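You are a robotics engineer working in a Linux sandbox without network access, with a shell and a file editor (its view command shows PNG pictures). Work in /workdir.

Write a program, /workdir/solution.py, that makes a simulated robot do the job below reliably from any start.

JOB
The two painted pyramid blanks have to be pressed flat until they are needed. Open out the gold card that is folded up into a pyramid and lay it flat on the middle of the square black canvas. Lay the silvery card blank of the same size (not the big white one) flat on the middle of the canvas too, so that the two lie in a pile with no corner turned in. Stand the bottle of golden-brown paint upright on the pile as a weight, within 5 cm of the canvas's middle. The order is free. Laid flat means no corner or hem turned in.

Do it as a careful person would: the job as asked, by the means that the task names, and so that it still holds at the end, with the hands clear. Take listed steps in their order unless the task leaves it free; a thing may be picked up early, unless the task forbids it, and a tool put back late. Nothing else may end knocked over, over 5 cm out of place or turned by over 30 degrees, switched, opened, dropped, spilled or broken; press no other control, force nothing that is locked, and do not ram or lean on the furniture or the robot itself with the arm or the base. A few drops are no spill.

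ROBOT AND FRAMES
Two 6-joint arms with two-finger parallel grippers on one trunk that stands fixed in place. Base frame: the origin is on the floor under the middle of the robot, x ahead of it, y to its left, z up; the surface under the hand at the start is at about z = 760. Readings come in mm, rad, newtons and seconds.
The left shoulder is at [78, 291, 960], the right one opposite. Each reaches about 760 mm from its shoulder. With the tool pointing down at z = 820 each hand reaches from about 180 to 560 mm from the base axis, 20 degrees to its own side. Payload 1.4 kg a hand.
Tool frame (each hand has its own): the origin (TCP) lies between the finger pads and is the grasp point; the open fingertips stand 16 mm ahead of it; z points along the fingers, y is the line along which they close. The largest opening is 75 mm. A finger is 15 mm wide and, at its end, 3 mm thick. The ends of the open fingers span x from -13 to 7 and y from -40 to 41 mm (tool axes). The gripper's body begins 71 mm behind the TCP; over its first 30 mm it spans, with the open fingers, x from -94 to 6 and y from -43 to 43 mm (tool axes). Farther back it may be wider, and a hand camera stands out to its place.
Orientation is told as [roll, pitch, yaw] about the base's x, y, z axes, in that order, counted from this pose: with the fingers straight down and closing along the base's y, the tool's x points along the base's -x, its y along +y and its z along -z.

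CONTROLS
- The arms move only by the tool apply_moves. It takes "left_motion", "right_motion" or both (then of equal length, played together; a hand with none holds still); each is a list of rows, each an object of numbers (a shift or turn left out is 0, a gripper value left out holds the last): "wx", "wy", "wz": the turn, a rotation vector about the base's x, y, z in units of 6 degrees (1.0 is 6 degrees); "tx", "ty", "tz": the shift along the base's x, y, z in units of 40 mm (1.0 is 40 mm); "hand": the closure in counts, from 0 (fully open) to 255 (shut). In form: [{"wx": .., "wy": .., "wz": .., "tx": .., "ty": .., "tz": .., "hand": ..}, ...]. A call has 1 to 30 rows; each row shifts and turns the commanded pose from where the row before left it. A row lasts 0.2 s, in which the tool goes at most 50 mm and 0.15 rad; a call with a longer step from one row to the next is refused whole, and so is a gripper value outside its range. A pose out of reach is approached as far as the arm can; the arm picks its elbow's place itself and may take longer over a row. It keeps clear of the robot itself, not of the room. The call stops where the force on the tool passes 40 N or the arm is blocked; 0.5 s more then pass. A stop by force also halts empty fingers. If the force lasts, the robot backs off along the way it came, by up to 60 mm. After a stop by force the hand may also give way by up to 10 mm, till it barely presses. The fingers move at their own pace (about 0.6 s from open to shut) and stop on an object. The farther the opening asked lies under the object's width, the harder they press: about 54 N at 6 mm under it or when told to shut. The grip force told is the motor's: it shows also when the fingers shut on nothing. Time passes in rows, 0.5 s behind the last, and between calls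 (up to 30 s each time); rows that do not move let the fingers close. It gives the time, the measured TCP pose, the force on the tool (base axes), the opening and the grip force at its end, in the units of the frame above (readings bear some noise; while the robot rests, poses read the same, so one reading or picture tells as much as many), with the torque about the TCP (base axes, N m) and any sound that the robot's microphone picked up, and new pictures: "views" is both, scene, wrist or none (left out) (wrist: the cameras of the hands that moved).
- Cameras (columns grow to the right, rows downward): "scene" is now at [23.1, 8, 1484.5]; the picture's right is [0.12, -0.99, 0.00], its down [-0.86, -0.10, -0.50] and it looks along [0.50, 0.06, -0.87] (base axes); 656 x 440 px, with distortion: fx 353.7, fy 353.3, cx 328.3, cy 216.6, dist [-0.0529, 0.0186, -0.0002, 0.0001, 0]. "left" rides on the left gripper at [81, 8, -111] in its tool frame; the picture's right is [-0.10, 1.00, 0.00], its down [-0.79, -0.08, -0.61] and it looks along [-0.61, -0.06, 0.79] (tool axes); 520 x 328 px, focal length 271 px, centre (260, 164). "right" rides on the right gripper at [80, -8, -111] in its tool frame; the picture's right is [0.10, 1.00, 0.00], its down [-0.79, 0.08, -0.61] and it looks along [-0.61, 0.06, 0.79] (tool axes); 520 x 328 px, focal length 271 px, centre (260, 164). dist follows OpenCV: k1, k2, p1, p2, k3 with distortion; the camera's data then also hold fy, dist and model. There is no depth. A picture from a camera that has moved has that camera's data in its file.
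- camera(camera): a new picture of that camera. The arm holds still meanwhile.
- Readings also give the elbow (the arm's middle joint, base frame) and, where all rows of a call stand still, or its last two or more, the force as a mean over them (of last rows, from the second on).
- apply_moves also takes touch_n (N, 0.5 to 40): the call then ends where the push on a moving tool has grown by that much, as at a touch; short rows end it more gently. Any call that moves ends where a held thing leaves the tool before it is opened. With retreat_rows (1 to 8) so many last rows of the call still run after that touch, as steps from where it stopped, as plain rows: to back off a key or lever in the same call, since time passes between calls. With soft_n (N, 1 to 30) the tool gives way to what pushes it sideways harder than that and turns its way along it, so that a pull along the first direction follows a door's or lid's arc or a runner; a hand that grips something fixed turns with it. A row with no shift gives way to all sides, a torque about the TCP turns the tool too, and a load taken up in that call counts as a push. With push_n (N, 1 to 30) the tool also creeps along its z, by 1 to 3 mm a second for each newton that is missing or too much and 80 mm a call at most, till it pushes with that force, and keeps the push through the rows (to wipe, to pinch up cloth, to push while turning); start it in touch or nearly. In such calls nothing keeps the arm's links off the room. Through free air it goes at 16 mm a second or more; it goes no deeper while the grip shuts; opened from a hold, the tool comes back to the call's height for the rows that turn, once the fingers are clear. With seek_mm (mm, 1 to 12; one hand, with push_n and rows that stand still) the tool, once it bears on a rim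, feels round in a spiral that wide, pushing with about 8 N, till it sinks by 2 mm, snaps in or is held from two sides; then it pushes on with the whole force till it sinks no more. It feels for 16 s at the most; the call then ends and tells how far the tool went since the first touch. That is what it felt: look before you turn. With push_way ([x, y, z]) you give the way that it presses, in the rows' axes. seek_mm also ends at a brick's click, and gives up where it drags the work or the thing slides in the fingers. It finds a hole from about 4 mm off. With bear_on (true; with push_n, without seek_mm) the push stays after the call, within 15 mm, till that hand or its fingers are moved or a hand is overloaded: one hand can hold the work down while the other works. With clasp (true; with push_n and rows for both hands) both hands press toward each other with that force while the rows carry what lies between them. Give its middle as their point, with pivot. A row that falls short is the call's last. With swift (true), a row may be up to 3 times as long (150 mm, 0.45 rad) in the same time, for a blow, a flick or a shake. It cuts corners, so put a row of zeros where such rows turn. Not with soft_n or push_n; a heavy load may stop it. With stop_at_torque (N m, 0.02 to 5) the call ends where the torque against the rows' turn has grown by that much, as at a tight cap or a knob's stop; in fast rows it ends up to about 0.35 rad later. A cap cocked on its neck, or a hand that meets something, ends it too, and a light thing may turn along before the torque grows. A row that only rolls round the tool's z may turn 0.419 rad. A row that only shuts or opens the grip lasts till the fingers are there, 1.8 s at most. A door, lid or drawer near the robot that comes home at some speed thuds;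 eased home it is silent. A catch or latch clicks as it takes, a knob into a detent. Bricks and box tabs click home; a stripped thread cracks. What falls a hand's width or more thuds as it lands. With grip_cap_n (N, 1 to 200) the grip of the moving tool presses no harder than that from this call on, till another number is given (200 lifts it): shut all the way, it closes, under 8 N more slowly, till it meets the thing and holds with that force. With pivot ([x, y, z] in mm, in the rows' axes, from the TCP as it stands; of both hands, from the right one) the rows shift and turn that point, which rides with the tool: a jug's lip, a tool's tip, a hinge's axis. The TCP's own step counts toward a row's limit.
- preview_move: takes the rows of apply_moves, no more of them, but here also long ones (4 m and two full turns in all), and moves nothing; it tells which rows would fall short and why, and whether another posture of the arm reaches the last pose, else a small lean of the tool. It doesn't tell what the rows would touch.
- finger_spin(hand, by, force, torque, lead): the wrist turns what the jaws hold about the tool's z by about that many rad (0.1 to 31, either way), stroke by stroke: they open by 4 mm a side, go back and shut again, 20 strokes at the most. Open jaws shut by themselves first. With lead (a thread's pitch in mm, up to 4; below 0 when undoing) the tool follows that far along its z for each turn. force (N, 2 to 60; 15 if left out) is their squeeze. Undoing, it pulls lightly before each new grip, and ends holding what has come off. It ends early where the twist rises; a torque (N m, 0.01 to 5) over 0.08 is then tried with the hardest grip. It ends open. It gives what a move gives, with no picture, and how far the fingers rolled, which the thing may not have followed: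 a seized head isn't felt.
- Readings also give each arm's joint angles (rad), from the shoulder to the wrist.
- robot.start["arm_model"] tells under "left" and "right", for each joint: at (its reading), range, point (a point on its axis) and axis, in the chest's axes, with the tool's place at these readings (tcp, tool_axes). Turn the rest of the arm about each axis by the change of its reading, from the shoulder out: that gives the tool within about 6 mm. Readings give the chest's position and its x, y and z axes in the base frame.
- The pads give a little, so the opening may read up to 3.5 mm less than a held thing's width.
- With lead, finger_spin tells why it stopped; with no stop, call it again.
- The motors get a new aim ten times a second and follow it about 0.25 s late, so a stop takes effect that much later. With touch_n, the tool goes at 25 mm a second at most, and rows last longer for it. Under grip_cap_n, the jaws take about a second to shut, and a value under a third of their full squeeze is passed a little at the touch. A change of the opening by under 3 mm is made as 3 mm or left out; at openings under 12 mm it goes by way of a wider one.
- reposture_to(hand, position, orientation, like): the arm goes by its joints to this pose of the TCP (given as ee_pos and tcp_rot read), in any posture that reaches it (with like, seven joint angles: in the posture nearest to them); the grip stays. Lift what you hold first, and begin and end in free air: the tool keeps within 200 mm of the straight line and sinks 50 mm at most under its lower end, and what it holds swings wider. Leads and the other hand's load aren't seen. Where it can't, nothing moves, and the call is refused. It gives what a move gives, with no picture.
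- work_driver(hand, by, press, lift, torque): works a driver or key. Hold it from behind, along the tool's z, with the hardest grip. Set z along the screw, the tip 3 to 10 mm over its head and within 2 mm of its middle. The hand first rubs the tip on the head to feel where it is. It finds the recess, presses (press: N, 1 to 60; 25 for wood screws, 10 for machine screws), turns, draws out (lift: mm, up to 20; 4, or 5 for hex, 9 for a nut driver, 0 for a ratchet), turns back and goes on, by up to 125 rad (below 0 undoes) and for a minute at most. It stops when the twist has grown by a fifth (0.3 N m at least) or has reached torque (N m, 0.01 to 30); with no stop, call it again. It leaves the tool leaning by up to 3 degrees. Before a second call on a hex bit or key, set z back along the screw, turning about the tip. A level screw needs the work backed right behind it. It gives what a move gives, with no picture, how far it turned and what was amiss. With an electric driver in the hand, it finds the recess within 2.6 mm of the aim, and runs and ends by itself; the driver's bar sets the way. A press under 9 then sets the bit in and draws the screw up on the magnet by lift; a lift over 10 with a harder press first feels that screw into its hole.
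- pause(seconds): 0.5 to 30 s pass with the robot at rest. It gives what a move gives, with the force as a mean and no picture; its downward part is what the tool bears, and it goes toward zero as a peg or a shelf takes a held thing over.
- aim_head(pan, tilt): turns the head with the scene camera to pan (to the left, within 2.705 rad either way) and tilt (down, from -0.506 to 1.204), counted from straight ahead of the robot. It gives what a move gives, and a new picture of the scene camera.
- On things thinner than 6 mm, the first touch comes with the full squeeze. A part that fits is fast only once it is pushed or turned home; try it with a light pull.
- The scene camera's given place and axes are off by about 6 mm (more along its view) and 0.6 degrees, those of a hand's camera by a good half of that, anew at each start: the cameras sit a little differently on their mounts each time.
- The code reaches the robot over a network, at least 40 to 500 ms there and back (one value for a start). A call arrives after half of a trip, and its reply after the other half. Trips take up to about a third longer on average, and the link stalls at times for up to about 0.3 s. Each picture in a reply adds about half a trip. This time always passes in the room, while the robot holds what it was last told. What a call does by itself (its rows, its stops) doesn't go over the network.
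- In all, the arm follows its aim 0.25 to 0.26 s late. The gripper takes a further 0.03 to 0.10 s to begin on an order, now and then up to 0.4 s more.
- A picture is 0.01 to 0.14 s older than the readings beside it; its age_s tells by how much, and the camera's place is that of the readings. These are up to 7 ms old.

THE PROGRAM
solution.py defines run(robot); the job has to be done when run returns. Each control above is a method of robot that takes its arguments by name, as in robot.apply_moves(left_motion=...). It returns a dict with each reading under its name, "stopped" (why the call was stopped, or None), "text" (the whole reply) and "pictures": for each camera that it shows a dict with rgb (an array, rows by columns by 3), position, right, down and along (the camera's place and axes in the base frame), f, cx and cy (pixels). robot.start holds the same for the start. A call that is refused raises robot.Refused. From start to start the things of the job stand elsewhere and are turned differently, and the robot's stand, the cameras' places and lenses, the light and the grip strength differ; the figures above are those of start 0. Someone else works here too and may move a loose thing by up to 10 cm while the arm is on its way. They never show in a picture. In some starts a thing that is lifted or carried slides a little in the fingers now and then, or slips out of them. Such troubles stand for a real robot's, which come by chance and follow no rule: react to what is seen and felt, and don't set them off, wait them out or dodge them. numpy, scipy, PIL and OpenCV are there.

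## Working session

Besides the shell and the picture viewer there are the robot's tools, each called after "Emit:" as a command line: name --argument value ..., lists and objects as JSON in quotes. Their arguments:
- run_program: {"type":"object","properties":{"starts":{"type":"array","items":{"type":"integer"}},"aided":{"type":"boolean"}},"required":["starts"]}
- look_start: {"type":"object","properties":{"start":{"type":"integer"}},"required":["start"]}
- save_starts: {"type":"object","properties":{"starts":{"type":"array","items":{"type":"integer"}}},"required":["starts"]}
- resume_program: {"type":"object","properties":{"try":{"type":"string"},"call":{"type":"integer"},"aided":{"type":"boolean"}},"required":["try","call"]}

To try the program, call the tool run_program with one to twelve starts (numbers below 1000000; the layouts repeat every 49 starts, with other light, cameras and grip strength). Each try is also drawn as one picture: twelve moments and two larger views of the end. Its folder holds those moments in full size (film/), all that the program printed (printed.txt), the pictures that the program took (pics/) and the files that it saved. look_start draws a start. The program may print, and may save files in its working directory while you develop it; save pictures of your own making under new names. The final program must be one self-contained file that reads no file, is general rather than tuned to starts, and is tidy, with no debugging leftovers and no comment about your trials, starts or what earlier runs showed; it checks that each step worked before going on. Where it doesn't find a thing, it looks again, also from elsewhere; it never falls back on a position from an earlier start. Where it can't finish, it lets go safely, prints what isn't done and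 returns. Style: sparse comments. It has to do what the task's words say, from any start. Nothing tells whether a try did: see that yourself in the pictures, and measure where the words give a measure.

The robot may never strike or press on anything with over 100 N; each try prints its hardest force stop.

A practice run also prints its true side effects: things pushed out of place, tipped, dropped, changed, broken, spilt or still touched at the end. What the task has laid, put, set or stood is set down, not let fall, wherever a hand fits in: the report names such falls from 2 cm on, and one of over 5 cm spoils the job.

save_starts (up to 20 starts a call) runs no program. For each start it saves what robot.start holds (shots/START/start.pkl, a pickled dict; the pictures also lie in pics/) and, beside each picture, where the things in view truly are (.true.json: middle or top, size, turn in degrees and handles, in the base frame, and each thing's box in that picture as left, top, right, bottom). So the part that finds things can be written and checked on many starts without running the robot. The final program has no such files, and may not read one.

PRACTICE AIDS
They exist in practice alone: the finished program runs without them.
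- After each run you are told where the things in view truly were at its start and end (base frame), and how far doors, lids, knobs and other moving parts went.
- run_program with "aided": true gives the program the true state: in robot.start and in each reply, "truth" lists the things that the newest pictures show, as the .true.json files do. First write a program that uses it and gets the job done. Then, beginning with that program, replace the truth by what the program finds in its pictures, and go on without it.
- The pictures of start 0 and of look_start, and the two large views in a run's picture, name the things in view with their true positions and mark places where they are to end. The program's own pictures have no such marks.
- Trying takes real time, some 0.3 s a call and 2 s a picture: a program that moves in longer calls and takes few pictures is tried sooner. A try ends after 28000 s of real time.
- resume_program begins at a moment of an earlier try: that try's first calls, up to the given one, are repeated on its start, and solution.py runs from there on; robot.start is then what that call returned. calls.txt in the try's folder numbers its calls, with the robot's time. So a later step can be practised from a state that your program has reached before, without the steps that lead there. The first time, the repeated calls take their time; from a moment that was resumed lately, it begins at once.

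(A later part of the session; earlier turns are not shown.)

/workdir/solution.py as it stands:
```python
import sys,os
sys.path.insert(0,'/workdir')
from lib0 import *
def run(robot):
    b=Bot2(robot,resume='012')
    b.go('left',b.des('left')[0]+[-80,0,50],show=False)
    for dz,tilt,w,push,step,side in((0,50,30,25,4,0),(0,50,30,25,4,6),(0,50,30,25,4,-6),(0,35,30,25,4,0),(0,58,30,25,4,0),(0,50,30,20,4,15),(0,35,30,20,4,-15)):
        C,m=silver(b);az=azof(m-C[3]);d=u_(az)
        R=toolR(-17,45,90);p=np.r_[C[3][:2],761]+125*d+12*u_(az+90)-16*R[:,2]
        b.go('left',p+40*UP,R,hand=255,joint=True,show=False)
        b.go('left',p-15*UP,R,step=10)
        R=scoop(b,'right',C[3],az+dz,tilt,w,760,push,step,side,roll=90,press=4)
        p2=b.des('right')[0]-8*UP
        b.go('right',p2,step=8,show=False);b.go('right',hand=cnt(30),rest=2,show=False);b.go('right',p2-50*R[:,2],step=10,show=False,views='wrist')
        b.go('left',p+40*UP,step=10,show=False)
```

View /workdir/start0/pics/000_scene.png

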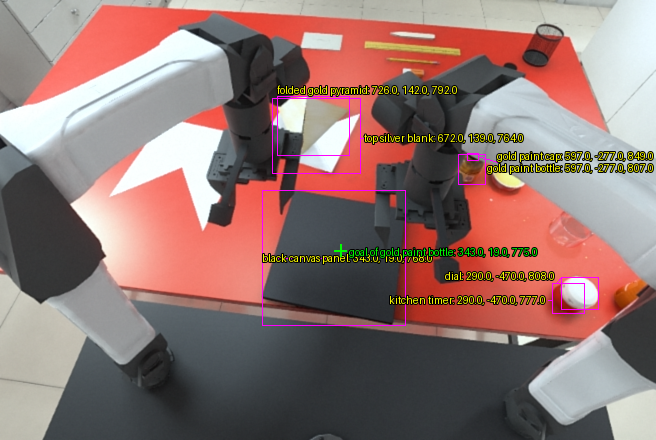

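```bash
cd /workdir && ls runs/012_start0 runs/012_start0/pics | head -80; cat runs/012_start0/calls.txt | head -40; grep -v "stops so far" runs/012_start0/printed.txt | head -60; cat tools/last.py tools/mont.py tools/crops.py; cat shots/0/pics/000_scene.true.json | head -c 5000
```

```text
runs/012_start0:
calls.txt
film
film.png
pics
printed.txt
solution.py
state.pkl

runs/012_start0/pics:
000_left.json
000_left.png
000_right.json
000_right.png
000_scene.json
000_scene.png
002_scene.json
002_scene.png
004_left.json
004_left.png
007_left.json
007_left.png
008_left.json
008_left.png
010_left.json
010_left.png
011_left.json
011_left.png
012_left.json
012_left.png
014_left.json
014_left.png
014_scene.json
014_scene.png
015_left.json
015_left.png
015_scene.json
015_scene.png
016_left.json
016_left.png
017_left.json
017_left.png
018_left.json
018_left.png
018_scene.json
018_scene.png
1 3.8 s apply_moves
2 5.0 s aim_head
3 9.5 s apply_moves
4 10.7 s apply_moves
5 12.8 s apply_moves
6 15.2 s apply_moves
7 17.3 s apply_moves
8 18.9 s apply_moves
9 21.1 s apply_moves
10 23.4 s apply_moves
11 24.9 s apply_moves
12 29.2 s apply_moves
13 30.8 s apply_moves
14 32.6 s apply_moves
15 34.5 s apply_moves
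[730.57774864 141.71274345 851.        ] [ 0.99957685 -0.02908822  0.        ]
 l t=9.5 [659. 159. 920.] err [-3. -4. -3.] rot [ 0.1  0.5 -0.1] F [-6.  2.  1.] o 0.0 
 l t=10.7 [731. 142. 885.] err [-1.  1.  1.] rot [ 0.1 -0.   0.3] F [-13.   2.   1.] o 0.0 
 l t=12.8 [731. 142. 845.] err [-2. -0. -3.] rot [0.1 0.3 0.3] F [-2.  1.  2.] o 0.0 
 l t=15.2 [697. 150. 805.] err [ 0.  0. -2.] rot [ 0.1 -0.   0.1] F [ 6. -1. -2.] o 0.0 
    T folded gol [[587, 253, 762], [579, 48, 761], [794, 36, 770], [802, 249, 771]] 791.0 1.0 [712.0, 146.0, 771.0]
    T top silver [[771, -3, 761], [828, 205, 761], [615, 261, 761], [555, 57, 762]] 765.0 1.0 [671.0, 136.0, 761.0]
 l t=17.3 [697. 150. 870.] err [-0.  0. -3.] rot [ 0.1  0.2 -0.3] F [ 0. -0. -3.] o 0.0 
    T folded gol [[582, 233, 764], [574, 75, 763], [785, 35, 765], [797, 250, 765]] 817.0 0.99 [709.0, 147.0, 779.0]
    T top silver [[771, -3, 761], [828, 205, 761], [615, 261, 762], [555, 57, 762]] 765.0 1.0 [671.0, 136.0, 761.0]
[696.61812257 147.72659853 817.        ] [ 0.99854569 -0.05391209  0.        ]
 l t=18.9 [657. 150. 848.] err [-1.  0. -2.] rot [0.  0.5 0. ] F [ 8. -1. -4.] o 48.3 
 l t=21.1 [703. 147. 819.] err [-0. -1. -0.] rot [0.  0.1 0.2] F [-7.  0.  3.] o 48.3 
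    T folded gol [[610, 244, 762], [590, 85, 763], [799, 33, 764], [825, 247, 765]] 815.0 1.0 [730.0, 150.0, 778.0]
    T top silver [[777, -4, 761], [843, 201, 761], [634, 267, 761], [564, 66, 762]] 765.0 1.0 [683.0, 139.0, 761.0]
 l t=23.4 [703. 147. 819.] err [-1.  0. -3.] rot [-0.1  0.2 -0.2] F [-6.  0.  2.] o 1.4 
    T folded gol [[631, 271, 784], [609, 57, 857], [799, 27, 761], [842, 235, 783]] 857.0 1.0 [738.0, 145.0, 791.0]
    T top silver [[775, -8, 761], [847, 195, 761], [640, 267, 763], [565, 68, 763]] 765.0 1.0 [686.0, 138.0, 761.0]
 l t=24.9 [703. 147. 849.] err [-1. -0. -3.] rot [ 0.   0.3 -0.2] F [-5.  1. -2.] o 1.4 
    T folded gol [[618, 263, 836], [613, 56, 894], [787, 29, 769], [820, 241, 767]] 894.0 0.93 [730.0, 146.0, 811.0]
 l t=29.2 [710. 423. 849.] err [ 0. -1. -1.] rot [ 0.1  0.5 -0.4] F [ 4. -1. -2.] o 1.4 
    T folded gol [[585, 491, 837], [663, 302, 895], [833, 346, 770], [777, 553, 764]] 895.0 0.93 [734.0, 430.0, 811.0]
    T top silver [[777, -6, 761], [847, 198, 761], [639, 268, 763], [566, 67, 763]] 765.0 1.0 [686.0, 139.0, 761.0]
 l t=30.8 [710. 423. 819.] err [ 0. -1.  1.] rot [ 0.1  0.2 -0.4] F [ 2. -0.  1.] o 1.4 
    T folded gol [[589, 499, 801], [659, 301, 859], [845, 349, 762], [793, 558, 767]] 859.0 1.0 [741.0, 432.0, 793.0]
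 l t=32.6 [710. 423. 819.] err [ 1. -0.  3.] rot [ 0.4 -0.4 -0.2] F [1. 0. 1.] o 45.5 
    T folded gol [[588, 489, 761], [635, 304, 763], [846, 348, 760], [792, 555, 771]] 800.0 1.0 [737.0, 429.0, 774.0]
    T big white  [[426, 594, 762], [361, 334, 761], [656, 286, 763], [698, 545, 762]] 763.0 1.0 [564.0, 436.0, 761.0]
 l t=34.5 [654. 402. 856.] err [-2. -0. -1.] rot [0.  0.2 0.1] F [ 7.  2. -2.] o 45.5 
    T folded gol [[588, 489, 761], [635, 304, 763], [846, 347, 760], [792, 555, 771]] 800.0 1.0 [737.0, 429.0, 774.0]
import sys,glob,os,re
sys.path.insert(0,'/workdir/tools')
from mont import mont
import cv2
# usage: last.py run(or -) cols scale pattern...   (pattern like 005_left, or 'left' for all left pics)
run=sorted(glob.glob('/workdir/runs/*'))[-1] if sys.argv[1]=='-' else glob.glob('/workdir/runs/'+sys.argv[1]+'*')[0]
F=[]
for p in sys.argv[4:]:
    F+=[f for f in sorted(glob.glob(run+'/pics/*.png')) if re.search(p,os.path.basename(f)) and not os.path.basename(f).startswith('000')]
ims=[cv2.imread(f) for f in F]
ims=[cv2.resize(i,(489,328),interpolation=cv2.INTER_AREA) if i.shape[1]>600 and any(j.shape[1]<600 for j in ims) else i for i in ims]
mont(ims,'/workdir/view/a.png',int(sys.argv[2]),float(sys.argv[3]),[os.path.basename(f)[:-4] for f in F])
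print(run,len(F))
import sys, cv2, numpy as np
def mont(files, out, cols=3, scale=1.0, labels=None):
    ims=[]
    for i,f in enumerate(files):
        im=cv2.imread(f) if isinstance(f,str) else f
        im=cv2.resize(im,None,fx=scale,fy=scale,interpolation=cv2.INTER_CUBIC if scale>1 else cv2.INTER_AREA)
        lab=labels[i] if labels else (f[-30:] if isinstance(f,str) else str(i))
        cv2.putText(im,lab,(3,14),0,0.45,(0,0,0),3);cv2.putText(im,lab,(3,14),0,0.45,(0,255,255),1)
        ims.append(im)
    h=max(i.shape[0] for i in ims);w=max(i.shape[1] for i in ims)
    rows=(len(ims)+cols-1)//cols
    M=np.zeros((rows*h,cols*w,3),np.uint8)
    for i,im in enumerate(ims):
        M[i//cols*h:i//cols*h+im.shape[0],i%cols*w:i%cols*w+im.shape[1]]=im
    cv2.imwrite(out,M)
if __name__=='__main__':
    mont(sys.argv[4:],sys.argv[1],int(sys.argv[2]),float(sys.argv[3]))
import glob,cv2,sys,os
sys.path.insert(0,'/workdir/tools')
from mont import mont
run=sorted(glob.glob('/workdir/runs/*'))[-1]
F=sorted(glob.glob(run+'/pics/*'+sys.argv[1]+'.png'))[int(sys.argv[2]):]
mont([cv2.imread(f)[40:220,140:380] for f in F],'/workdir/view/a.png',int(sys.argv[3]),1.0,[os.path.basename(f)[:3] for f in F])
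{"time_s": 0.0, "things": [{"name": "folded gold pyramid", "centre": [726.0, 142.0, 792.0], "corners": [[603.0, 141.0, 767.0], [789.0, 32.0, 762.0], [795.0, 248.0, 762.0], [603.0, 150.0, 767.0]], "top_z": 851.0, "own_corners": [[603.0, 150.0, 767.0], [603.0, 141.0, 767.0], [789.0, 32.0, 762.0], [795.0, 248.0, 762.0]], "lies_open": 0.73, "box": [277, 96, 349, 155]}, {"name": "middle of the canvas", "top": [343.0, 19.0, 775.0], "size": [140.0, 140.0], "yaw": -5.0}, {"name": "top silver blank", "centre": [672.0, 139.0, 764.0], "corners": [[558.0, 59.0, 766.0], [774.0, 1.0, 764.0], [828.0, 210.0, 761.0], [615.0, 263.0, 767.0]], "top_z": 767.0, "own_corners": [[774.0, 1.0, 764.0], [828.0, 210.0, 761.0], [615.0, 263.0, 767.0], [558.0, 59.0, 766.0]], "lies_open": 1.0, "box": [272, 98, 360, 173]}, {"name": "gold paint bottle", "centre": [597.0, -277.0, 807.0], "size": [64.0, 64.0, 94.0], "yaw": 134.0, "tilt": 0, "foot_top_z": [760.0, 854.0], "box": [458, 154, 485, 184]}, {"name": "black canvas panel", "centre": [343.0, 19.0, 768.0], "size": [270.0, 270.0, 16.0], "yaw": -5.0, "tilt": 0, "foot_top_z": [760.0, 776.0], "box": [262, 190, 405, 325]}, {"name": "gold paint cap", "centre": [597.0, -277.0, 849.0], "size": [37.0, 37.0, 19.0], "yaw": 134.0, "tilt": 0, "foot_top_z": [840.0, 859.0], "box": [467, 153, 478, 160]}, {"name": "dial", "centre": [290.0, -470.0, 808.0], "moves": "turns", "axis": [0.0, 0.0, -1.0], "pivot": [290.0, -470.0, 799.0], "now": 0.0, "shut_open": [0.0, 355.0], "box": [561, 277, 598, 309]}, {"name": "kitchen timer", "centre": [290.0, -470.0, 777.0], "size": [62.0, 62.0, 34.0], "yaw": 100.0, "tilt": 0, "foot_top_z": [760.0, 794.0], "box": [552, 283, 584, 313]}]}
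```

View /workdir/runs/012_start0/film.png

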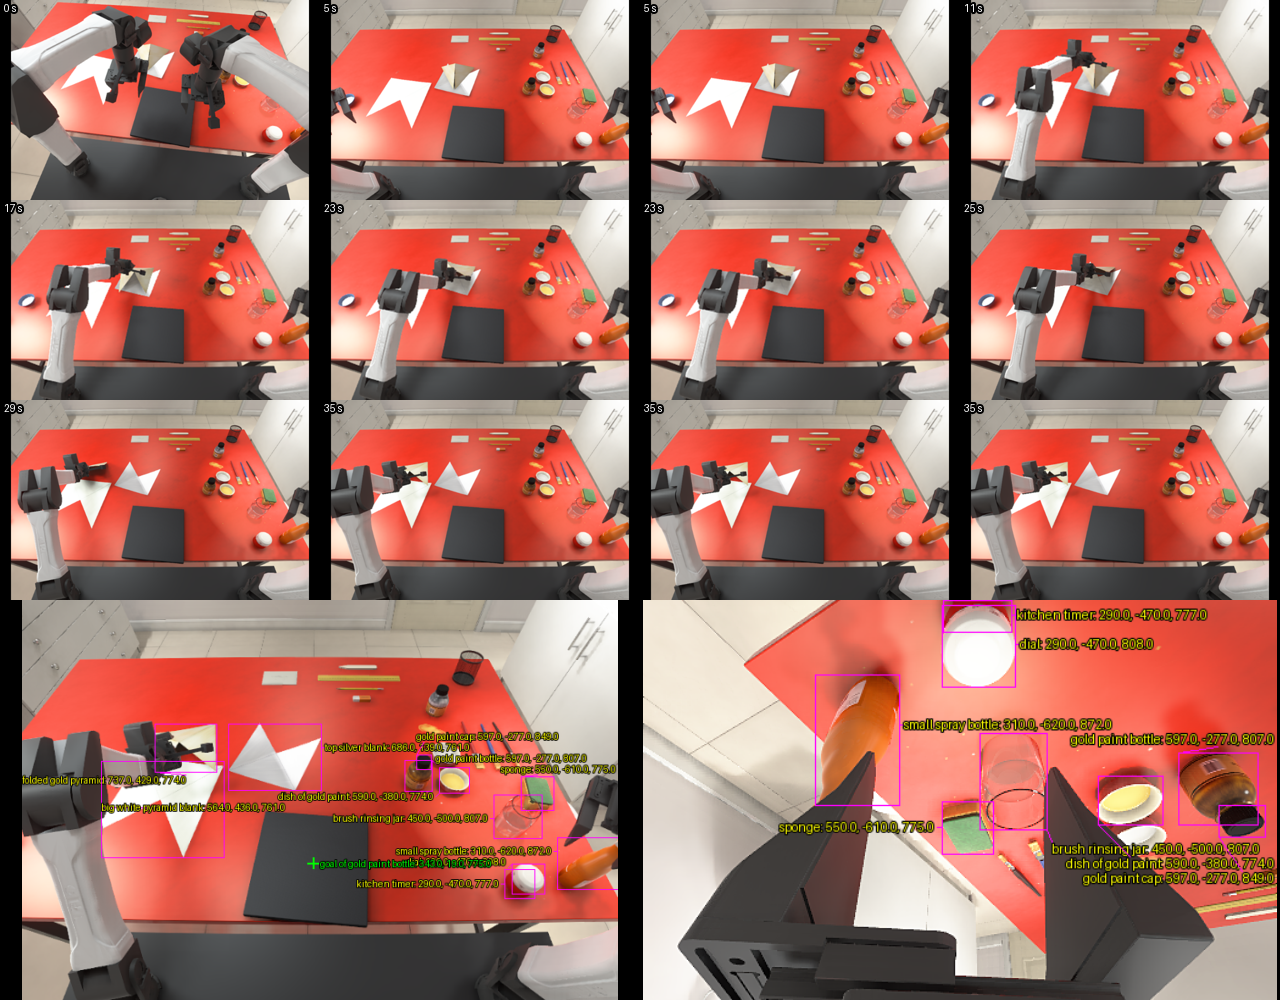

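```bash
cd /workdir && cat > tools/layouts.py <<'E'
import json,glob,numpy as np,pickle
def things(s):
    T={}
    for f in glob.glob(f'/workdir/shots/{s}/pics/*.true.json'):
        for t in json.load(open(f))['things']: T[t['name']]=t
    return T
if __name__=='__main__':
  for s in range(49):
    T=things(s)
    g=T.get('folded gold pyramid');v=T.get('top silver blank');c=T.get('black canvas panel');b=T.get('gold paint bottle');w=T.get('big white pyramid blank')
    o=f'{s:2d} '
    if v:
        C=np.array(v['own_corners']);m=C.mean(0);d=(C[0]+C[1]-C[2]-C[3]);a=np.arctan2(d[1],d[0]);o+=f'sil {m[:2].round()} {np.degrees(a):4.0f} z{C[:,2].astype(int)-760} '
        if g:
            G=(np.array(g['own_corners'])-m)[:,:2]@np.array([[np.cos(a),-np.sin(a)],[np.sin(a),np.cos(a)]]);o+=f'g {G.round().astype(int).tolist()} '
    if c:o+=f"can {c['centre'][:2]} {c['yaw']} "
    if b:o+=f"bot {b['centre'][:2]} "
    if w:o+=f"w {np.array(w['own_corners'])[2,:2]}"
    print(o.replace('.0','').replace('.',''))
E
python3 tools/layouts.py; python3 -c "
import pickle,numpy as np
s=pickle.load(open('/workdir/shots/0/start.pkl','rb'));print(s.keys());np.set_printoptions(precision=3,suppress=True)
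for k,v in s['arm_model']['left'].items(): print(k,np.array(v) if not isinstance(v,str) else v)
print({k:(v if k!='rgb' else v.shape) for k,v in s['pictures']['left'].items()});print({k:(v if k!='rgb' else v.shape) for k,v in s['pictures']['scene'].items()})"
```

```text
 0 sil [694 133]  -15 z[4 1 7 6] g [[-92, -7], [-90, -15], [118, -74], [69, 136]] can [343, 19] -5 bot [597, -277] 
 1 sil [694 134]  -15 z[4 1 7 6] g [[-92, -7], [-90, -16], [118, -74], [69, 136]] can [378, 105] -94 bot [594, -261] w [656 286]
 2 sil [694 183]  -15 z[4 1 7 6] g [[-92, -7], [-90, -15], [118, -74], [69, 136]] can [381, 165] -99 bot [715, -106] 
 3 sil [694  84]  -15 z[4 1 7 6] g [[-92, -7], [-90, -16], [118, -74], [69, 136]] can [353, 15] 13 bot [692, -254] 
 4 sil [644  84]  -15 z[4 1 7 6] g [[-92, -7], [-90, -16], [118, -74], [69, 136]] can [296, 1] 78 bot [543, -156] w [606 236]
 5 sil [694 133]  -14 z[1 0 3 3] g [[-93, -6], [-90, -17], [118, -74], [70, 136]] can [415, 56] -92 bot [667, -150] 
 6 sil [694  34]  -15 z[4 1 7 6] g [[-92, -7], [-90, -16], [118, -74], [69, 136]] can [327, 16] 95 bot [647, -166] 
 7 sil [644  83]  -15 z[4 1 7 6] g [[-92, -7], [-90, -15], [118, -74], [69, 136]] can [285, 1] -1 bot [703, -250] w [606 236]
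 8 sil [644 134]  -15 z[4 1 7 6] g [[-92, -7], [-90, -16], [118, -74], [69, 136]] can [303, 25] -81 bot [622, -195] w [606 286]
 9 sil [694  84]  -15 z[4 1 7 6] g [[-92, -7], [-90, -16], [118, -74], [69, 136]] can [362, -93] -147 bot [681, -335] 
10 sil [694 134]  -15 z[4 1 7 6] g [[-92, -7], [-90, -16], [118, -74], [69, 136]] can [312, -2] -93 bot [762, -267] 
11 sil [538 302]   30 z[4 1 7 6] g [[-93, -6], [-90, -16], [117, -73], [68, 136]] can [474, -112] 130 bot [672, -29] w [403 383]
12 sil [644  84]  -15 z[4 1 7 6] g [[-92, -7], [-90, -16], [118, -74], [69, 136]] can [269, 28] 90 bot [485, -202] w [606 236]
13 sil [694 133]  -15 z[4 1 7 6] g [[-92, -7], [-90, -15], [118, -74], [69, 136]] can [387, 95] -2 bot [747, -178] 
14 sil [694 134]  -15 z[4 1 7 6] g [[-92, -7], [-90, -16], [118, -74], [69, 136]] can [385, -37] 88 bot [691, -281] 
15 sil [694 134]  -15 z[4 1 7 6] g [[-92, -7], [-90, -16], [118, -74], [69, 136]] can [387, 45] 81 bot [747, -212] 
16 sil [694 134]  -15 z[4 1 7 6] g [[-92, -7], [-90, -16], [118, -74], [69, 136]] can [352, 102] -174 bot [732, -223] w [656 286]
17 sil [694 183]  -15 z[4 1 7 6] g [[-92, -7], [-90, -15], [118, -74], [69, 136]] can [386, 182] -95 bot [478, -40] w [656 336]
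18 sil [694  84]  -15 z[1 0 3 3] g [[-93, -6], [-91, -18], [118, -74], [69, 136]] can [363, 39] 126 bot [680, -185] w [656 236]
19 sil [644 183]  -14 z[1 0 3 3] g [[-93, -6], [-90, -17], [118, -74], [70, 136]] can [366, 4] 90 bot [629, -228] 
20 sil [644  83]  -15 z[4 1 7 6] g [[-92, -7], [-90, -15], [118, -74], [69, 136]] can [344, 28] 95 bot [497, -301] w [606 236]
21 sil [694 183]  -15 z[4 1 7 6] g [[-92, -7], [-90, -15], [118, -74], [69, 136]] can [352, -2] -176 bot [734, -167] 
22 sil [644 134]  -15 z[4 1 7 6] g [[-92, -7], [-90, -16], [118, -74], [69, 136]] can [291, 23] 120 bot [389, -265] 
23 sil [644  84]  -15 z[4 1 7 6] g [[-92, -7], [-90, -16], [118, -74], [69, 136]] can [293, 40] 165 bot [392, -249] 
24 sil [644  84]  -15 z[4 1 7 6] g [[-92, -7], [-90, -16], [118, -74], [69, 136]] can [285, -6] -19 bot [522, -220] 
25 sil [694 184]  -15 z[1 0 3 3] g [[-93, -5], [-91, -18], [118, -74], [69, 136]] can [367, 32] -115 bot [727, -221] 
26 sil [694 184]  -15 z[4 1 7 6] g [[-92, -7], [-90, -16], [118, -74], [69, 136]] can [339, -18] -7 bot [591, -220] 
27 sil [694 134]  -15 z[4 1 7 6] g [[-92, -7], [-90, -16], [118, -74], [69, 136]] can [387, 55] -179 bot [749, -196] 
28 sil [694 133]  -15 z[4 1 7 6] g [[-92, -7], [-90, -15], [118, -74], [69, 136]] can [343, 76] 149 
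29 sil [694 184]  -15 z[4 1 7 6] g [[-92, -7], [-90, -16], [118, -74], [69, 136]] can [387, 130] -103 w [656 336]
30 sil [694  34]  -15 z[4 1 7 6] g [[-92, -7], [-90, -16], [118, -74], [69, 136]] can [351, 2] -29 bot [582, -251] 
31 sil [644  84]  -15 z[4 1 7 6] g [[-92, -7], [-90, -16], [118, -74], [69, 136]] can [276, 74] 77 bot [410, -191] w [606 236]
32 sil [694 134]  -15 z[4 1 7 6] g [[-92, -7], [-90, -16], [118, -74], [69, 136]] can [361, -39] 105 bot [622, -183] 
33 sil [644  84]  -15 z[4 1 7 6] g [[-92, -7], [-90, -16], [118, -74], [69, 136]] can [296, 40] 17 bot [464, -186] 
34 sil [694 134]  -15 z[4 1 7 6] g [[-92, -7], [-90, -16], [118, -74], [69, 136]] can [399, 41] -4 bot [619, -212] 
35 sil [694 184]  -15 z[4 1 7 6] g [[-92, -7], [-90, -16], [118, -74], [69, 136]] can [376, 106] 15 bot [523, -167] 
36 sil [694  34]  -15 z[4 1 7 6] g [[-92, -7], [-90, -16], [118, -74], [69, 136]] can [355, 28] -91 bot [628, -379] 
37 sil [694 134]  -15 z[4 1 7 6] g [[-92, -7], [-90, -16], [118, -74], [69, 136]] can [369, 81] -33 bot [756, -197] 
38 sil [694 134]  -15 z[4 1 7 6] g [[-92, -7], [-90, -16], [118, -74], [69, 136]] can [355, -23] -129 bot [622, -122] 
39 sil [644  84]  -15 z[4 1 7 6] g [[-92, -7], [-90, -16], [118, -74], [69, 136]] can [275, 16] 180 bot [449, -318] 
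40 sil [644  84]  -15 z[4 1 7 6] g [[-92, -7], [-90, -16], [118, -74], [69, 136]] can [318, 4] 28 bot [433, -305] w [606 236]
41 sil [694 134]  -15 z[4 1 7 6] g [[-92, -7], [-90, -16], [118, -74], [69, 136]] can [367, -34] 57 bot [557, -285] 
42 sil [694 134]  -15 z[4 1 7 6] g [[-92, -7], [-90, -16], [118, -74], [69, 136]] can [375, 6] -153 bot [502, -239] 
43 sil [644  84]  -15 z[4 1 7 6] g [[-92, -7], [-90, -16], [118, -74], [69, 136]] can [326, -50] -164 bot [653, -174] 
44 sil [694 134]  -15 z[4 1 7 6] g [[-92, -7], [-90, -16], [118, -74], [69, 136]] can [395, 53] 91 bot [671, -103] 
45 sil [694  83]  -15 z[4 1 7 6] g [[-92, -7], [-90, -15], [118, -74], [69, 136]] can [351, 39] -122 bot [621, -219] w [656 236]
46 sil [694 134]  -15 z[4 1 7 6] g [[-92, -7], [-90, -16], [118, -74], [69, 136]] can [392, 71] -84 bot [491, -234] 
47 sil [644  84]  -15 z[4 1 7 6] g [[-92, -7], [-90, -16], [118, -74], [69, 136]] can [291, 27] -72 bot [544, -281] 
48 sil [608 231]   30 z[4 1 7 6] g [[-92, -6], [-90, -16], [117, -74], [69, 136]] can [447, -100] -15 bot [736, -203] w [474 313]
dict_keys(['stopped', 'text', 't', 'left_ee_pos', 'left_tcp_rot', 'left_contact_force', 'left_wrist_torque', 'left_opening', 'left_finger_force', 'left_joint angles', 'left_elbow', 'right_ee_pos', 'right_tcp_rot', 'right_contact_force', 'right_wrist_torque', 'right_opening', 'right_finger_force', 'right_joint angles', 'right_elbow', 'chest position', 'chest axes', 'head pan, tilt', 'pictures', 'arm_model'])
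at [0.492 0.189 0.    1.512 1.436 1.577 0.492]
range [[-2.583  3.019]
 [-1.536  2.059]
 [ 0.     0.   ]
 [ 0.035  3.054]
 [-1.536  1.536]
 [ 0.035  3.107]
 [-2.059  2.059]]
point [[ 60.  300.  -40.9]
 [ 77.6 290.5   0. ]
 [ 77.6 290.5   0. ]
 [121.3 267.1 259.3]
 [342.3 148.7 286.9]
 [377.4 129.9 213.1]
 [342.8 148.7 177.6]]
axis [[ 0.     0.    -1.   ]
 [ 0.472  0.881  0.   ]
 [ 0.     0.     0.   ]
 [ 0.472  0.881  0.   ]
 [ 0.472  0.881  0.   ]
 [ 0.881 -0.472  0.004]
 [-0.006 -0.003  1.   ]]
slides [False False False False False False False]
tcp [299.6 149.1  46.3]
tool_axes [[-1.     0.    -0.006]
 [ 0.     1.     0.003]
 [ 0.006  0.003 -1.   ]]
{'position': array([ 219.4,  157.4, 1116. ]), 'right': array([0.1  , 0.995, 0.003]), 'down': array([ 0.783, -0.08 ,  0.617]), 'along': array([ 0.614, -0.059, -0.787]), 'f': 270.8, 'cx': 260.0, 'cy': 164.0, 'age_s': 0.024, 'rgb': (328, 520, 3)}
{'position': array([  23.1,    8. , 1484.5]), 'right': array([ 0.115, -0.993,  0.   ]), 'down': array([-0.86, -0.1 , -0.5 ]), 'along': array([ 0.496,  0.058, -0.866]), 'f': 353.7, 'cx': 328.3, 'cy': 216.6, 'fy': 353.3, 'dist': array([-0.053,  0.019, -0.   ,  0.   ,  0.   ]), 'model': 'radial', 'age_s': 0.043, 'rgb': (440, 656, 3)}
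```

```bash
cd /workdir
mkdir -p src && cat > src/a_motion.py <<'E'
import cv2
import numpy as np
from scipy.optimize import least_squares
from scipy.spatial.transform import Rotation

UP = np.array([0.0, 0.0, 1.0])
TOOL_DOWN = np.diag([-1.0, 1.0, -1.0])
JOINTS = [0, 1, 3, 4, 5, 6]
FRICTION_LAG = np.array([4, 15, 8, 6, 6, 5]) / 1000
SHUT = 255


class Trouble(Exception):
    """A step cannot be done."""


def rot(vector):
    return Rotation.from_rotvec(vector).as_matrix()


def rotvec(matrix):
    return Rotation.from_matrix(matrix).as_rotvec()


def rot_z(degrees):
    return rot(np.radians(degrees) * UP)


def heading(degrees):
    return rot_z(degrees)[:, 0]


def azimuth(vector):
    return np.degrees(np.arctan2(vector[1], vector[0]))


def wrap(degrees, period=360.0):
    return (degrees + period / 2) % period - period / 2


def at_height(point, z):
    return np.array([point[0], point[1], z], float)


def flat_distance(a, b):
    return float(np.hypot(a[0] - b[0], a[1] - b[1]))


def tool(az, tilt, roll=0.0):
    """Fingers leaning by tilt towards az; roll +90 puts the camera on their left."""
    return rot_z(az) @ rot([0, -np.radians(tilt), 0]) @ TOOL_DOWN @ rot_z(roll)


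def counts(opening):
    return int(round(SHUT * (1 - opening / 75)))


class Arm:
    """One arm's kinematics, and the pose that it was last told."""

    def __init__(self, start, side):
        model = start["arm_model"][side]
        origin, axes = np.array(start["chest position"]), np.array(start["chest axes"])
        self.side = side
        self.zero = np.array(model["at"])[JOINTS]
        self.limits = np.array(model["range"])[JOINTS]
        self.points = np.array(model["point"])[JOINTS] @ axes + origin
        self.axes = np.array(model["axis"])[JOINTS] @ axes
        self.axes /= np.linalg.norm(self.axes, axis=1)[:, None]
        self.tcp = np.array(model["tcp"]) @ axes + origin
        self.frame = Rotation.from_matrix((np.array(model["tool_axes"]) @ axes).T).as_matrix()
        self.sync(start)

    def chain(self, q):
        turns = rot(self.axes * (np.asarray(q) - self.zero)[:, None])
        R, shift, points, axes = np.eye(3), np.zeros(3), [], []
        for point, axis, turn in zip(self.points, self.axes, turns):
            points.append(R @ point + shift)
            axes.append(R @ axis)
            shift = shift + R @ (point - turn @ point)
            R = R @ turn
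        return R @ self.tcp + shift, R @ self.frame, np.array(points), np.array(axes)

    def pose(self, q=None):
        return self.chain(self.q if q is None else q)[:2]

    def track(self, p, R, q, margin=0.04):
        """Joint angles for the pose, found from q on, and what they miss it by."""
        for _ in range(40):
            now, frame, points, axes = self.chain(q)
            error = np.r_[p - now, 200 * rotvec(R @ frame.T)]
            if np.linalg.norm(error) < 0.1:
                break
            jac = np.r_[np.cross(axes, now - points).T, 200 * axes.T]
            step = np.linalg.solve(jac.T @ jac + 50 * np.eye(6), jac.T @ error)
            step *= min(1, 0.5 / max(abs(step).max(), 1e-9))
            before, q = q, np.clip(q + step, self.limits[:, 0] + margin, self.limits[:, 1] - margin)
            if abs(q - before).max() < 1e-4:
                break
        return q, np.linalg.norm(error)

    def solve(self, p, R):
        """Joint angles for the pose, or None."""
        swing = -np.radians(self.bearing(p - 150 * R[:, 2]))
        for roll in (0.0, 1.5, -1.5):
            q, miss = self.track(p, R, np.array([swing, 0.6, 1.5, 0.5, 1.57, roll]))
            if miss < 1:
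                return q
        return None

    def bearing(self, point):
        return azimuth(point - self.points[0])

    def measured(self, reply):
        angles = Rotation.from_euler("xyz", reply[self.side + "_tcp_rot"])
        return np.array(reply[self.side + "_ee_pos"]), angles.as_matrix() @ TOOL_DOWN

    def sync(self, reply):
        self.told = self.measured(reply)
        self.q = self.track(*self.told, np.array(reply[self.side + "_joint angles"])[JOINTS], 0)[0]
        self.lead = np.zeros(6)

    def line(self, p, R=None, step=30.0, q=None):
        """Joint angles along a straight move, or None where it leaves the reach."""
        q = self.q if q is None else q
        p0, R0 = self.pose(q)
        turn = np.zeros(3) if R is None else rotvec(R @ R0.T)
        count = int(max(np.linalg.norm(p - p0) / step, np.linalg.norm(turn) / min(0.1, step / 200))) + 1
        path = []
        for share in np.arange(1, count + 1) / count:
            q, miss = self.track(p0 + share * (p - p0), rot(share * turn) @ R0, q)
            if miss > 2:
                return None
            path.append(q)
        return path

    def swing(self, goal, q=None):
        """Joint angles along a move by the joints."""
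        q = self.q if q is None else q
        fine = [q + s * (goal - q) for s in np.linspace(0, 1, 13)]
        poses = [self.pose(each) for each in fine]
        rows = max(max(np.linalg.norm(b[0] - a[0]) / 36, np.linalg.norm(rotvec(b[1] @ a[1].T)) / 0.11)
                   for a, b in zip(poses, poses[1:]))
        count = int(12 * rows) + 1
        return [q + (i + 1) / count * (goal - q) for i in range(count)]

    def row(self, q):
        """The next row, leading each joint by the lag that its friction causes."""
        self.lead = np.clip(self.lead + 4 * (q - self.q), -FRICTION_LAG, FRICTION_LAG)
        self.q = q
        p, R = self.pose(q + self.lead)
        values = np.r_[(p - self.told[0]) / 40, np.degrees(rotvec(R @ self.told[1].T)) / 6]
        self.told = p, R
        return dict(zip(("tx", "ty", "tz", "wx", "wy", "wz"), map(float, values)))


class Body:
    """Plays joint paths on the robot and keeps its latest reply."""

    def __init__(self, robot):
        self.robot, self.reply = robot, robot.start
        self.left, self.right = Arm(robot.start, "left"), Arm(robot.start, "right")

    def play(self, paths, hand=None, rest=0, views=None, **options):
        """True if the paths were played to their ends."""
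        if any(path is None for path in paths.values()):
            raise Trouble("a pose is out of reach")
        length = max(map(len, paths.values())) + rest
        for first in range(0, length, 30):
            call = dict(options)
            for arm, path in paths.items():
                rows = [arm.row(path[min(i, len(path) - 1)]) for i in range(first, min(first + 30, length))]
                if hand is not None:
                    rows[0]["hand"] = hand
                call[arm.side + "_motion"] = rows
            if views and first + 30 >= length:
                call["views"] = views
            self.reply = self.robot.apply_moves(**call)
            if self.reply["stopped"] or "out of reach" in self.reply["text"]:
                for arm in paths:
                    arm.sync(self.reply)
                return False
        return True

    def slide(self, arm, p, R=None, step=30.0, **options):
        return self.play({arm: arm.line(p, R, step)}, **options)

    def shift(self, arm, by, step=30.0, **options):
        return self.slide(arm, arm.pose()[0] + by, None, step, **options)

    def grip(self, arm, hand, rest=3, **options):
        return self.play({arm: [arm.q]}, hand, rest, **options)

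    def opening(self, arm):
        return self.reply[arm.side + "_opening"]
E
cat > dev.py <<'E'
# dev helpers: logging, truth, resume
import sys,pickle,glob,copy
sys.path.insert(0,'/workdir/src')
from a_motion import *
np.set_printoptions(suppress=True,linewidth=200)
class Dev(Body):
    def __init__(s,robot,resume=None,verbose=True):
        s.T={};s.hist={};s.v=verbose
        if resume:
            s.robot,s.reply=robot,robot.start
            H=pickle.load(open(glob.glob('/workdir/runs/'+resume+'*/state.pkl')[0],'rb'))
            k=min(H,key=lambda t:abs(t-s.reply['t']));s.left,s.right,s.T=copy.deepcopy(H[k]);s.hist={t:v for t,v in H.items() if t<=k}
        else: Body.__init__(s,robot)
        s.truth(True)
    def truth(s,quiet=False,r=None):
        for t in (r or s.reply).get('truth') or []:
            old=s.T.get(t['name']);s.T[t['name']]=t
            if not quiet and 'own_corners' in t and (old is None or old['own_corners']!=t['own_corners'] or old['top_z']!=t['top_z']):
                print('    T',t['name'][:10],(np.array(t['own_corners'])-[0,0,760]).astype(int).tolist(),t['top_z']-760,t['lies_open'])
    def play(s,paths,hand=None,rest=0,views=None,tag=None,**o):
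        want={a:a.pose(p[-1]) for a,p in paths.items() if p is not None}
        ok=Body.play(s,paths,hand,rest,views,**o)
        for a,(p,R) in want.items():
            pm,Rm=a.measured(s.reply)
            if tag or not ok: print(f"{tag} {a.side[0]} t={s.reply['t']} {p.round(0)} err {(pm-p).round(0)} rot {np.degrees(rotvec(Rm@R.T)).round(1)} F {np.round(s.reply[a.side+'_contact_force'])} o {s.opening(a)}",'' if ok else 'STOP '+str(s.reply['stopped']))
        if views: s.truth(not s.v)
        s.hist[s.reply['t']]=copy.deepcopy((s.left,s.right,s.T));pickle.dump(s.hist,open('state.pkl','wb'))
        return ok
    def jump(s,goals,**o):
        P={}
        for a,(p,R) in goals.items():
            q=a.solve(np.array(p,float),R)
            if q is None: raise Trouble(f'no IK {a.side} {p}')
            P[a]=a.swing(q)
        return s.play(P,**o)
    def park(s):
        s.jump({s.left:([260,470,1000],tool(35,10)),s.right:([260,-470,1000],tool(-35,10))})
        s.reply=s.robot.aim_head(pan=0.0,tilt=0.95);s.truth(True)
    def silver(s):
        C=np.array(s.T['top silver blank']['own_corners'],float)
        return C,at_height(C.mean(0),760),azimuth(C[0]+C[1]-C[2]-C[3])
    def canvas(s):
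        t=s.T['black canvas panel'];return at_height(t['centre'],776),t['yaw']
    def apex(s):
        t=s.T['folded gold pyramid'];C=np.array(t['own_corners'],float)
        r=least_squares(lambda a:np.linalg.norm(C-a,axis=1)-152.7,np.r_[C.mean(0)[:2],t['top_z']+1]).x
        return at_height(r,t['top_z']),azimuth(C[2]+C[3]-C[0]-C[1])
E
cat > /tmp/t.py <<'E'
import sys;sys.path.insert(0,'/workdir');sys.path.insert(0,'/workdir/tools')
from dev import *
import time
st=pickle.load(open('/workdir/shots/0/start.pkl','rb'))
r=Arm(st,'right')
# feasible final poses: canvas centre, diag az, tool az offset
t=time.time()
for cen in ((269,28),(276,74),(285,-6),(343,19),(386,182),(362,-93),(474,-112)):
  for tilt in (55,65):
    for off in (0,15,30):
        o=''
        for az in range(20,181,10):
            p=np.array([*cen,785.])-145*heading(az);R=tool(az+off,tilt,90);q=r.solve(p,R)
            if q is None: o+=' .';continue
            P=r.chain(q)[2]
            low=min([x[2]-45 for x in P[3:] if x[0]<170+45]+[999]+[(p+R@np.array(v))[2]-rr for v,rr in (((81,0,-115),35),((-44,0,-86),55),((-44,0,-140),38)) if (p+R@np.array(v))[0]<170+rr])
            o+=' %d'%az if low>875 else ' p'
        print(cen,tilt,off,o)
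print(time.time()-t)
E
python3 /tmp/t.py
```

```text
(269, 28) 55 0  . . . . . p p p 100 110 120 130 . . . . .
(269, 28) 55 15  . . . . . p p 90 100 110 120 . . . . . .
(269, 28) 55 30  . . . . p p p 90 100 110 . . . . . . .
(269, 28) 65 0  . . . . . . p p 100 110 120 . . . . . .
(269, 28) 65 15  . . . . . p p 90 100 110 . . . . . . .
(269, 28) 65 30  . . . . p p p 90 100 . . . . . . . .
(276, 74) 55 0  . . . . . p p p 100 110 120 130 . . . . .
(276, 74) 55 15  . p . . p p p 90 100 110 120 . . . . . .
(276, 74) 55 30  p p p p p p 80 90 100 110 . . . . . . .
(276, 74) 65 0  . . . . . . p p 100 110 120 . . . . . .
(276, 74) 65 15  . . . . . p p 90 100 110 . . . . . . .
(276, 74) 65 30  . . . . p p 80 90 100 . . . . . . . .
(285, -6) 55 0  . . . . . p p p 100 110 120 130 . . . . .
(285, -6) 55 15  . . . . p p p 90 100 110 120 . . . . . .
(285, -6) 55 30  . . . p p p 80 90 100 110 . . . . . . .
(285, -6) 65 0  . . . . . p p p 100 110 120 . . . . . .
(285, -6) 65 15  . . . . p p p 90 100 110 . . . . . . .
(285, -6) 65 30  . . . p p p 80 90 100 . . . . . . . .
(343, 19) 55 0  . . . . p p 80 90 100 110 120 . . . . . .
(343, 19) 55 15  p . . p p p 80 90 100 110 . . . . . . .
(343, 19) 55 30  . . p p p 70 80 90 100 . . . . . . . .
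(343, 19) 65 0  . . . . . p 80 90 100 110 . . . . . . .
(343, 19) 65 15  . . . . p p 80 90 100 . . . . . . . .
(343, 19) 65 30  . . . p p 70 80 90 . . . . . . . . .
(386, 182) 55 0  . . p p p 70 80 90 100 110 . . . . . . .
(386, 182) 55 15  p p p p 60 70 80 90 100 . . . . . . . .
(386, 182) 55 30  p p p p 60 70 80 90 . . . . . . . . .
(386, 182) 65 0  . p p p p 70 80 90 100 110 . . . . . . .
(386, 182) 65 15  p p p p 60 70 80 90 100 . . . . . . . .
(386, 182) 65 30  p p p p 60 70 80 90 . . . . . . . . .
(362, -93) 55 0  . . . p p p 80 90 100 110 . . . . . . .
(362, -93) 55 15  . . . p p 70 80 90 100 . . . . . . . .
(362, -93) 55 30  . . p p 60 70 80 90 . . . . . . . . .
(362, -93) 65 0  . . . p p p 80 90 100 . . . . . . . .
(362, -93) 65 15  . . . p p 70 80 90 . . . . . . . . .
(362, -93) 65 30  . . p p 60 70 80 . . . . . . . . . .
(474, -112) 55 0  . 30 40 50 60 70 80 90 . . . . . . . . .
(474, -112) 55 15  20 30 40 50 60 70 80 . . . . . . . . . .
(474, -112) 55 30  20 30 40 50 60 70 . . . . . . . . . . .
(474, -112) 65 0  . . 40 50 60 70 80 90 . . . . . . . . .
(474, -112) 65 15  . p 40 50 60 70 80 . . . . . . . . . .
(474, -112) 65 30  20 30 40 50 60 70 . . . . . . . . . . .
6.771082639694214
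```

```bash
cd /workdir && cat > solution.py <<'E'
import sys
sys.path.insert(0,'/workdir')
from dev import *
def run(robot):
    b=Dev(robot);L,Rt=b.left,b.right
    b.park()
    C,m,a=b.silver();cen,yaw=b.canvas()
    pin=m+rot_z(a)@[-75,62,0];R=tool(L.bearing(pin)-5,38,90);pl=pin-16*R[:,2]
    az=a+45+15;d=heading(az);w=30;Rs=tool(az,55,90);tip=Rs@np.array([2,-np.sign(Rs[2,1])*w/2,16]);c=at_height(C[3],763)
    b.jump({L:(pl+60*UP,R)},hand=255)
    b.slide(L,pl-15*UP,step=12,tag='pin',views='wrist')
    b.jump({Rt:(c-22*d-tip+60*UP,Rs)},hand=counts(w),views='both')
    b.slide(Rt,c-22*d-tip-4*UP,step=10,views='wrist',tag='down')
    b.slide(Rt,c+28*d-tip-4*UP,step=4,views='wrist',tag='push')
    b.slide(Rt,Rt.pose()[0]+[0,0,0],hand=255,rest=4,views='wrist',tag='grip')
    p,Rm=Rt.measured(b.reply);print('corner in tool',(Rm.T@(b.silver()[0][3]-p)).round(),'OPEN',b.opening(Rt))
    if b.opening(Rt)<0.5: return
    b.shift(L,[-40,20,70]);b.jump({L:([260,470,1000],tool(35,10))})
    p=at_height(Rt.pose()[0],801);b.slide(Rt,p,step=10,views='both',tag='lift')
    fin=95
    arm=m-at_height(p,760);end=at_height(cen,801)-rot_z(fin-a-45)@arm
    mid=at_height(cen,801)-rot_z(25)@arm+[60,0,0]
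    b.slide(Rt,p+0.5*(mid-p),rot_z(10)@Rs,step=15,views='both',tag='c1')
    b.slide(Rt,mid,rot_z(30)@Rs,step=15,views='both',tag='c2')
    b.slide(Rt,end,rot_z(fin-a-45)@Rs,step=15,views='both',tag='c3')
    b.slide(Rt,at_height(end,790),step=8,tag='low')
    b.slide(Rt,at_height(end,796),hand=counts(16),rest=3,tag='open')
    b.shift(Rt,-40*heading(fin+15),step=10,views='both',tag='back')
    b.shift(Rt,120*UP);b.jump({Rt:([260,-470,1000],tool(-35,10))},views='scene')
    C,m,a=b.silver();print('silver off',(m-cen).round(),a+45,'apex',b.apex())
E
```

```text
(no output)
```

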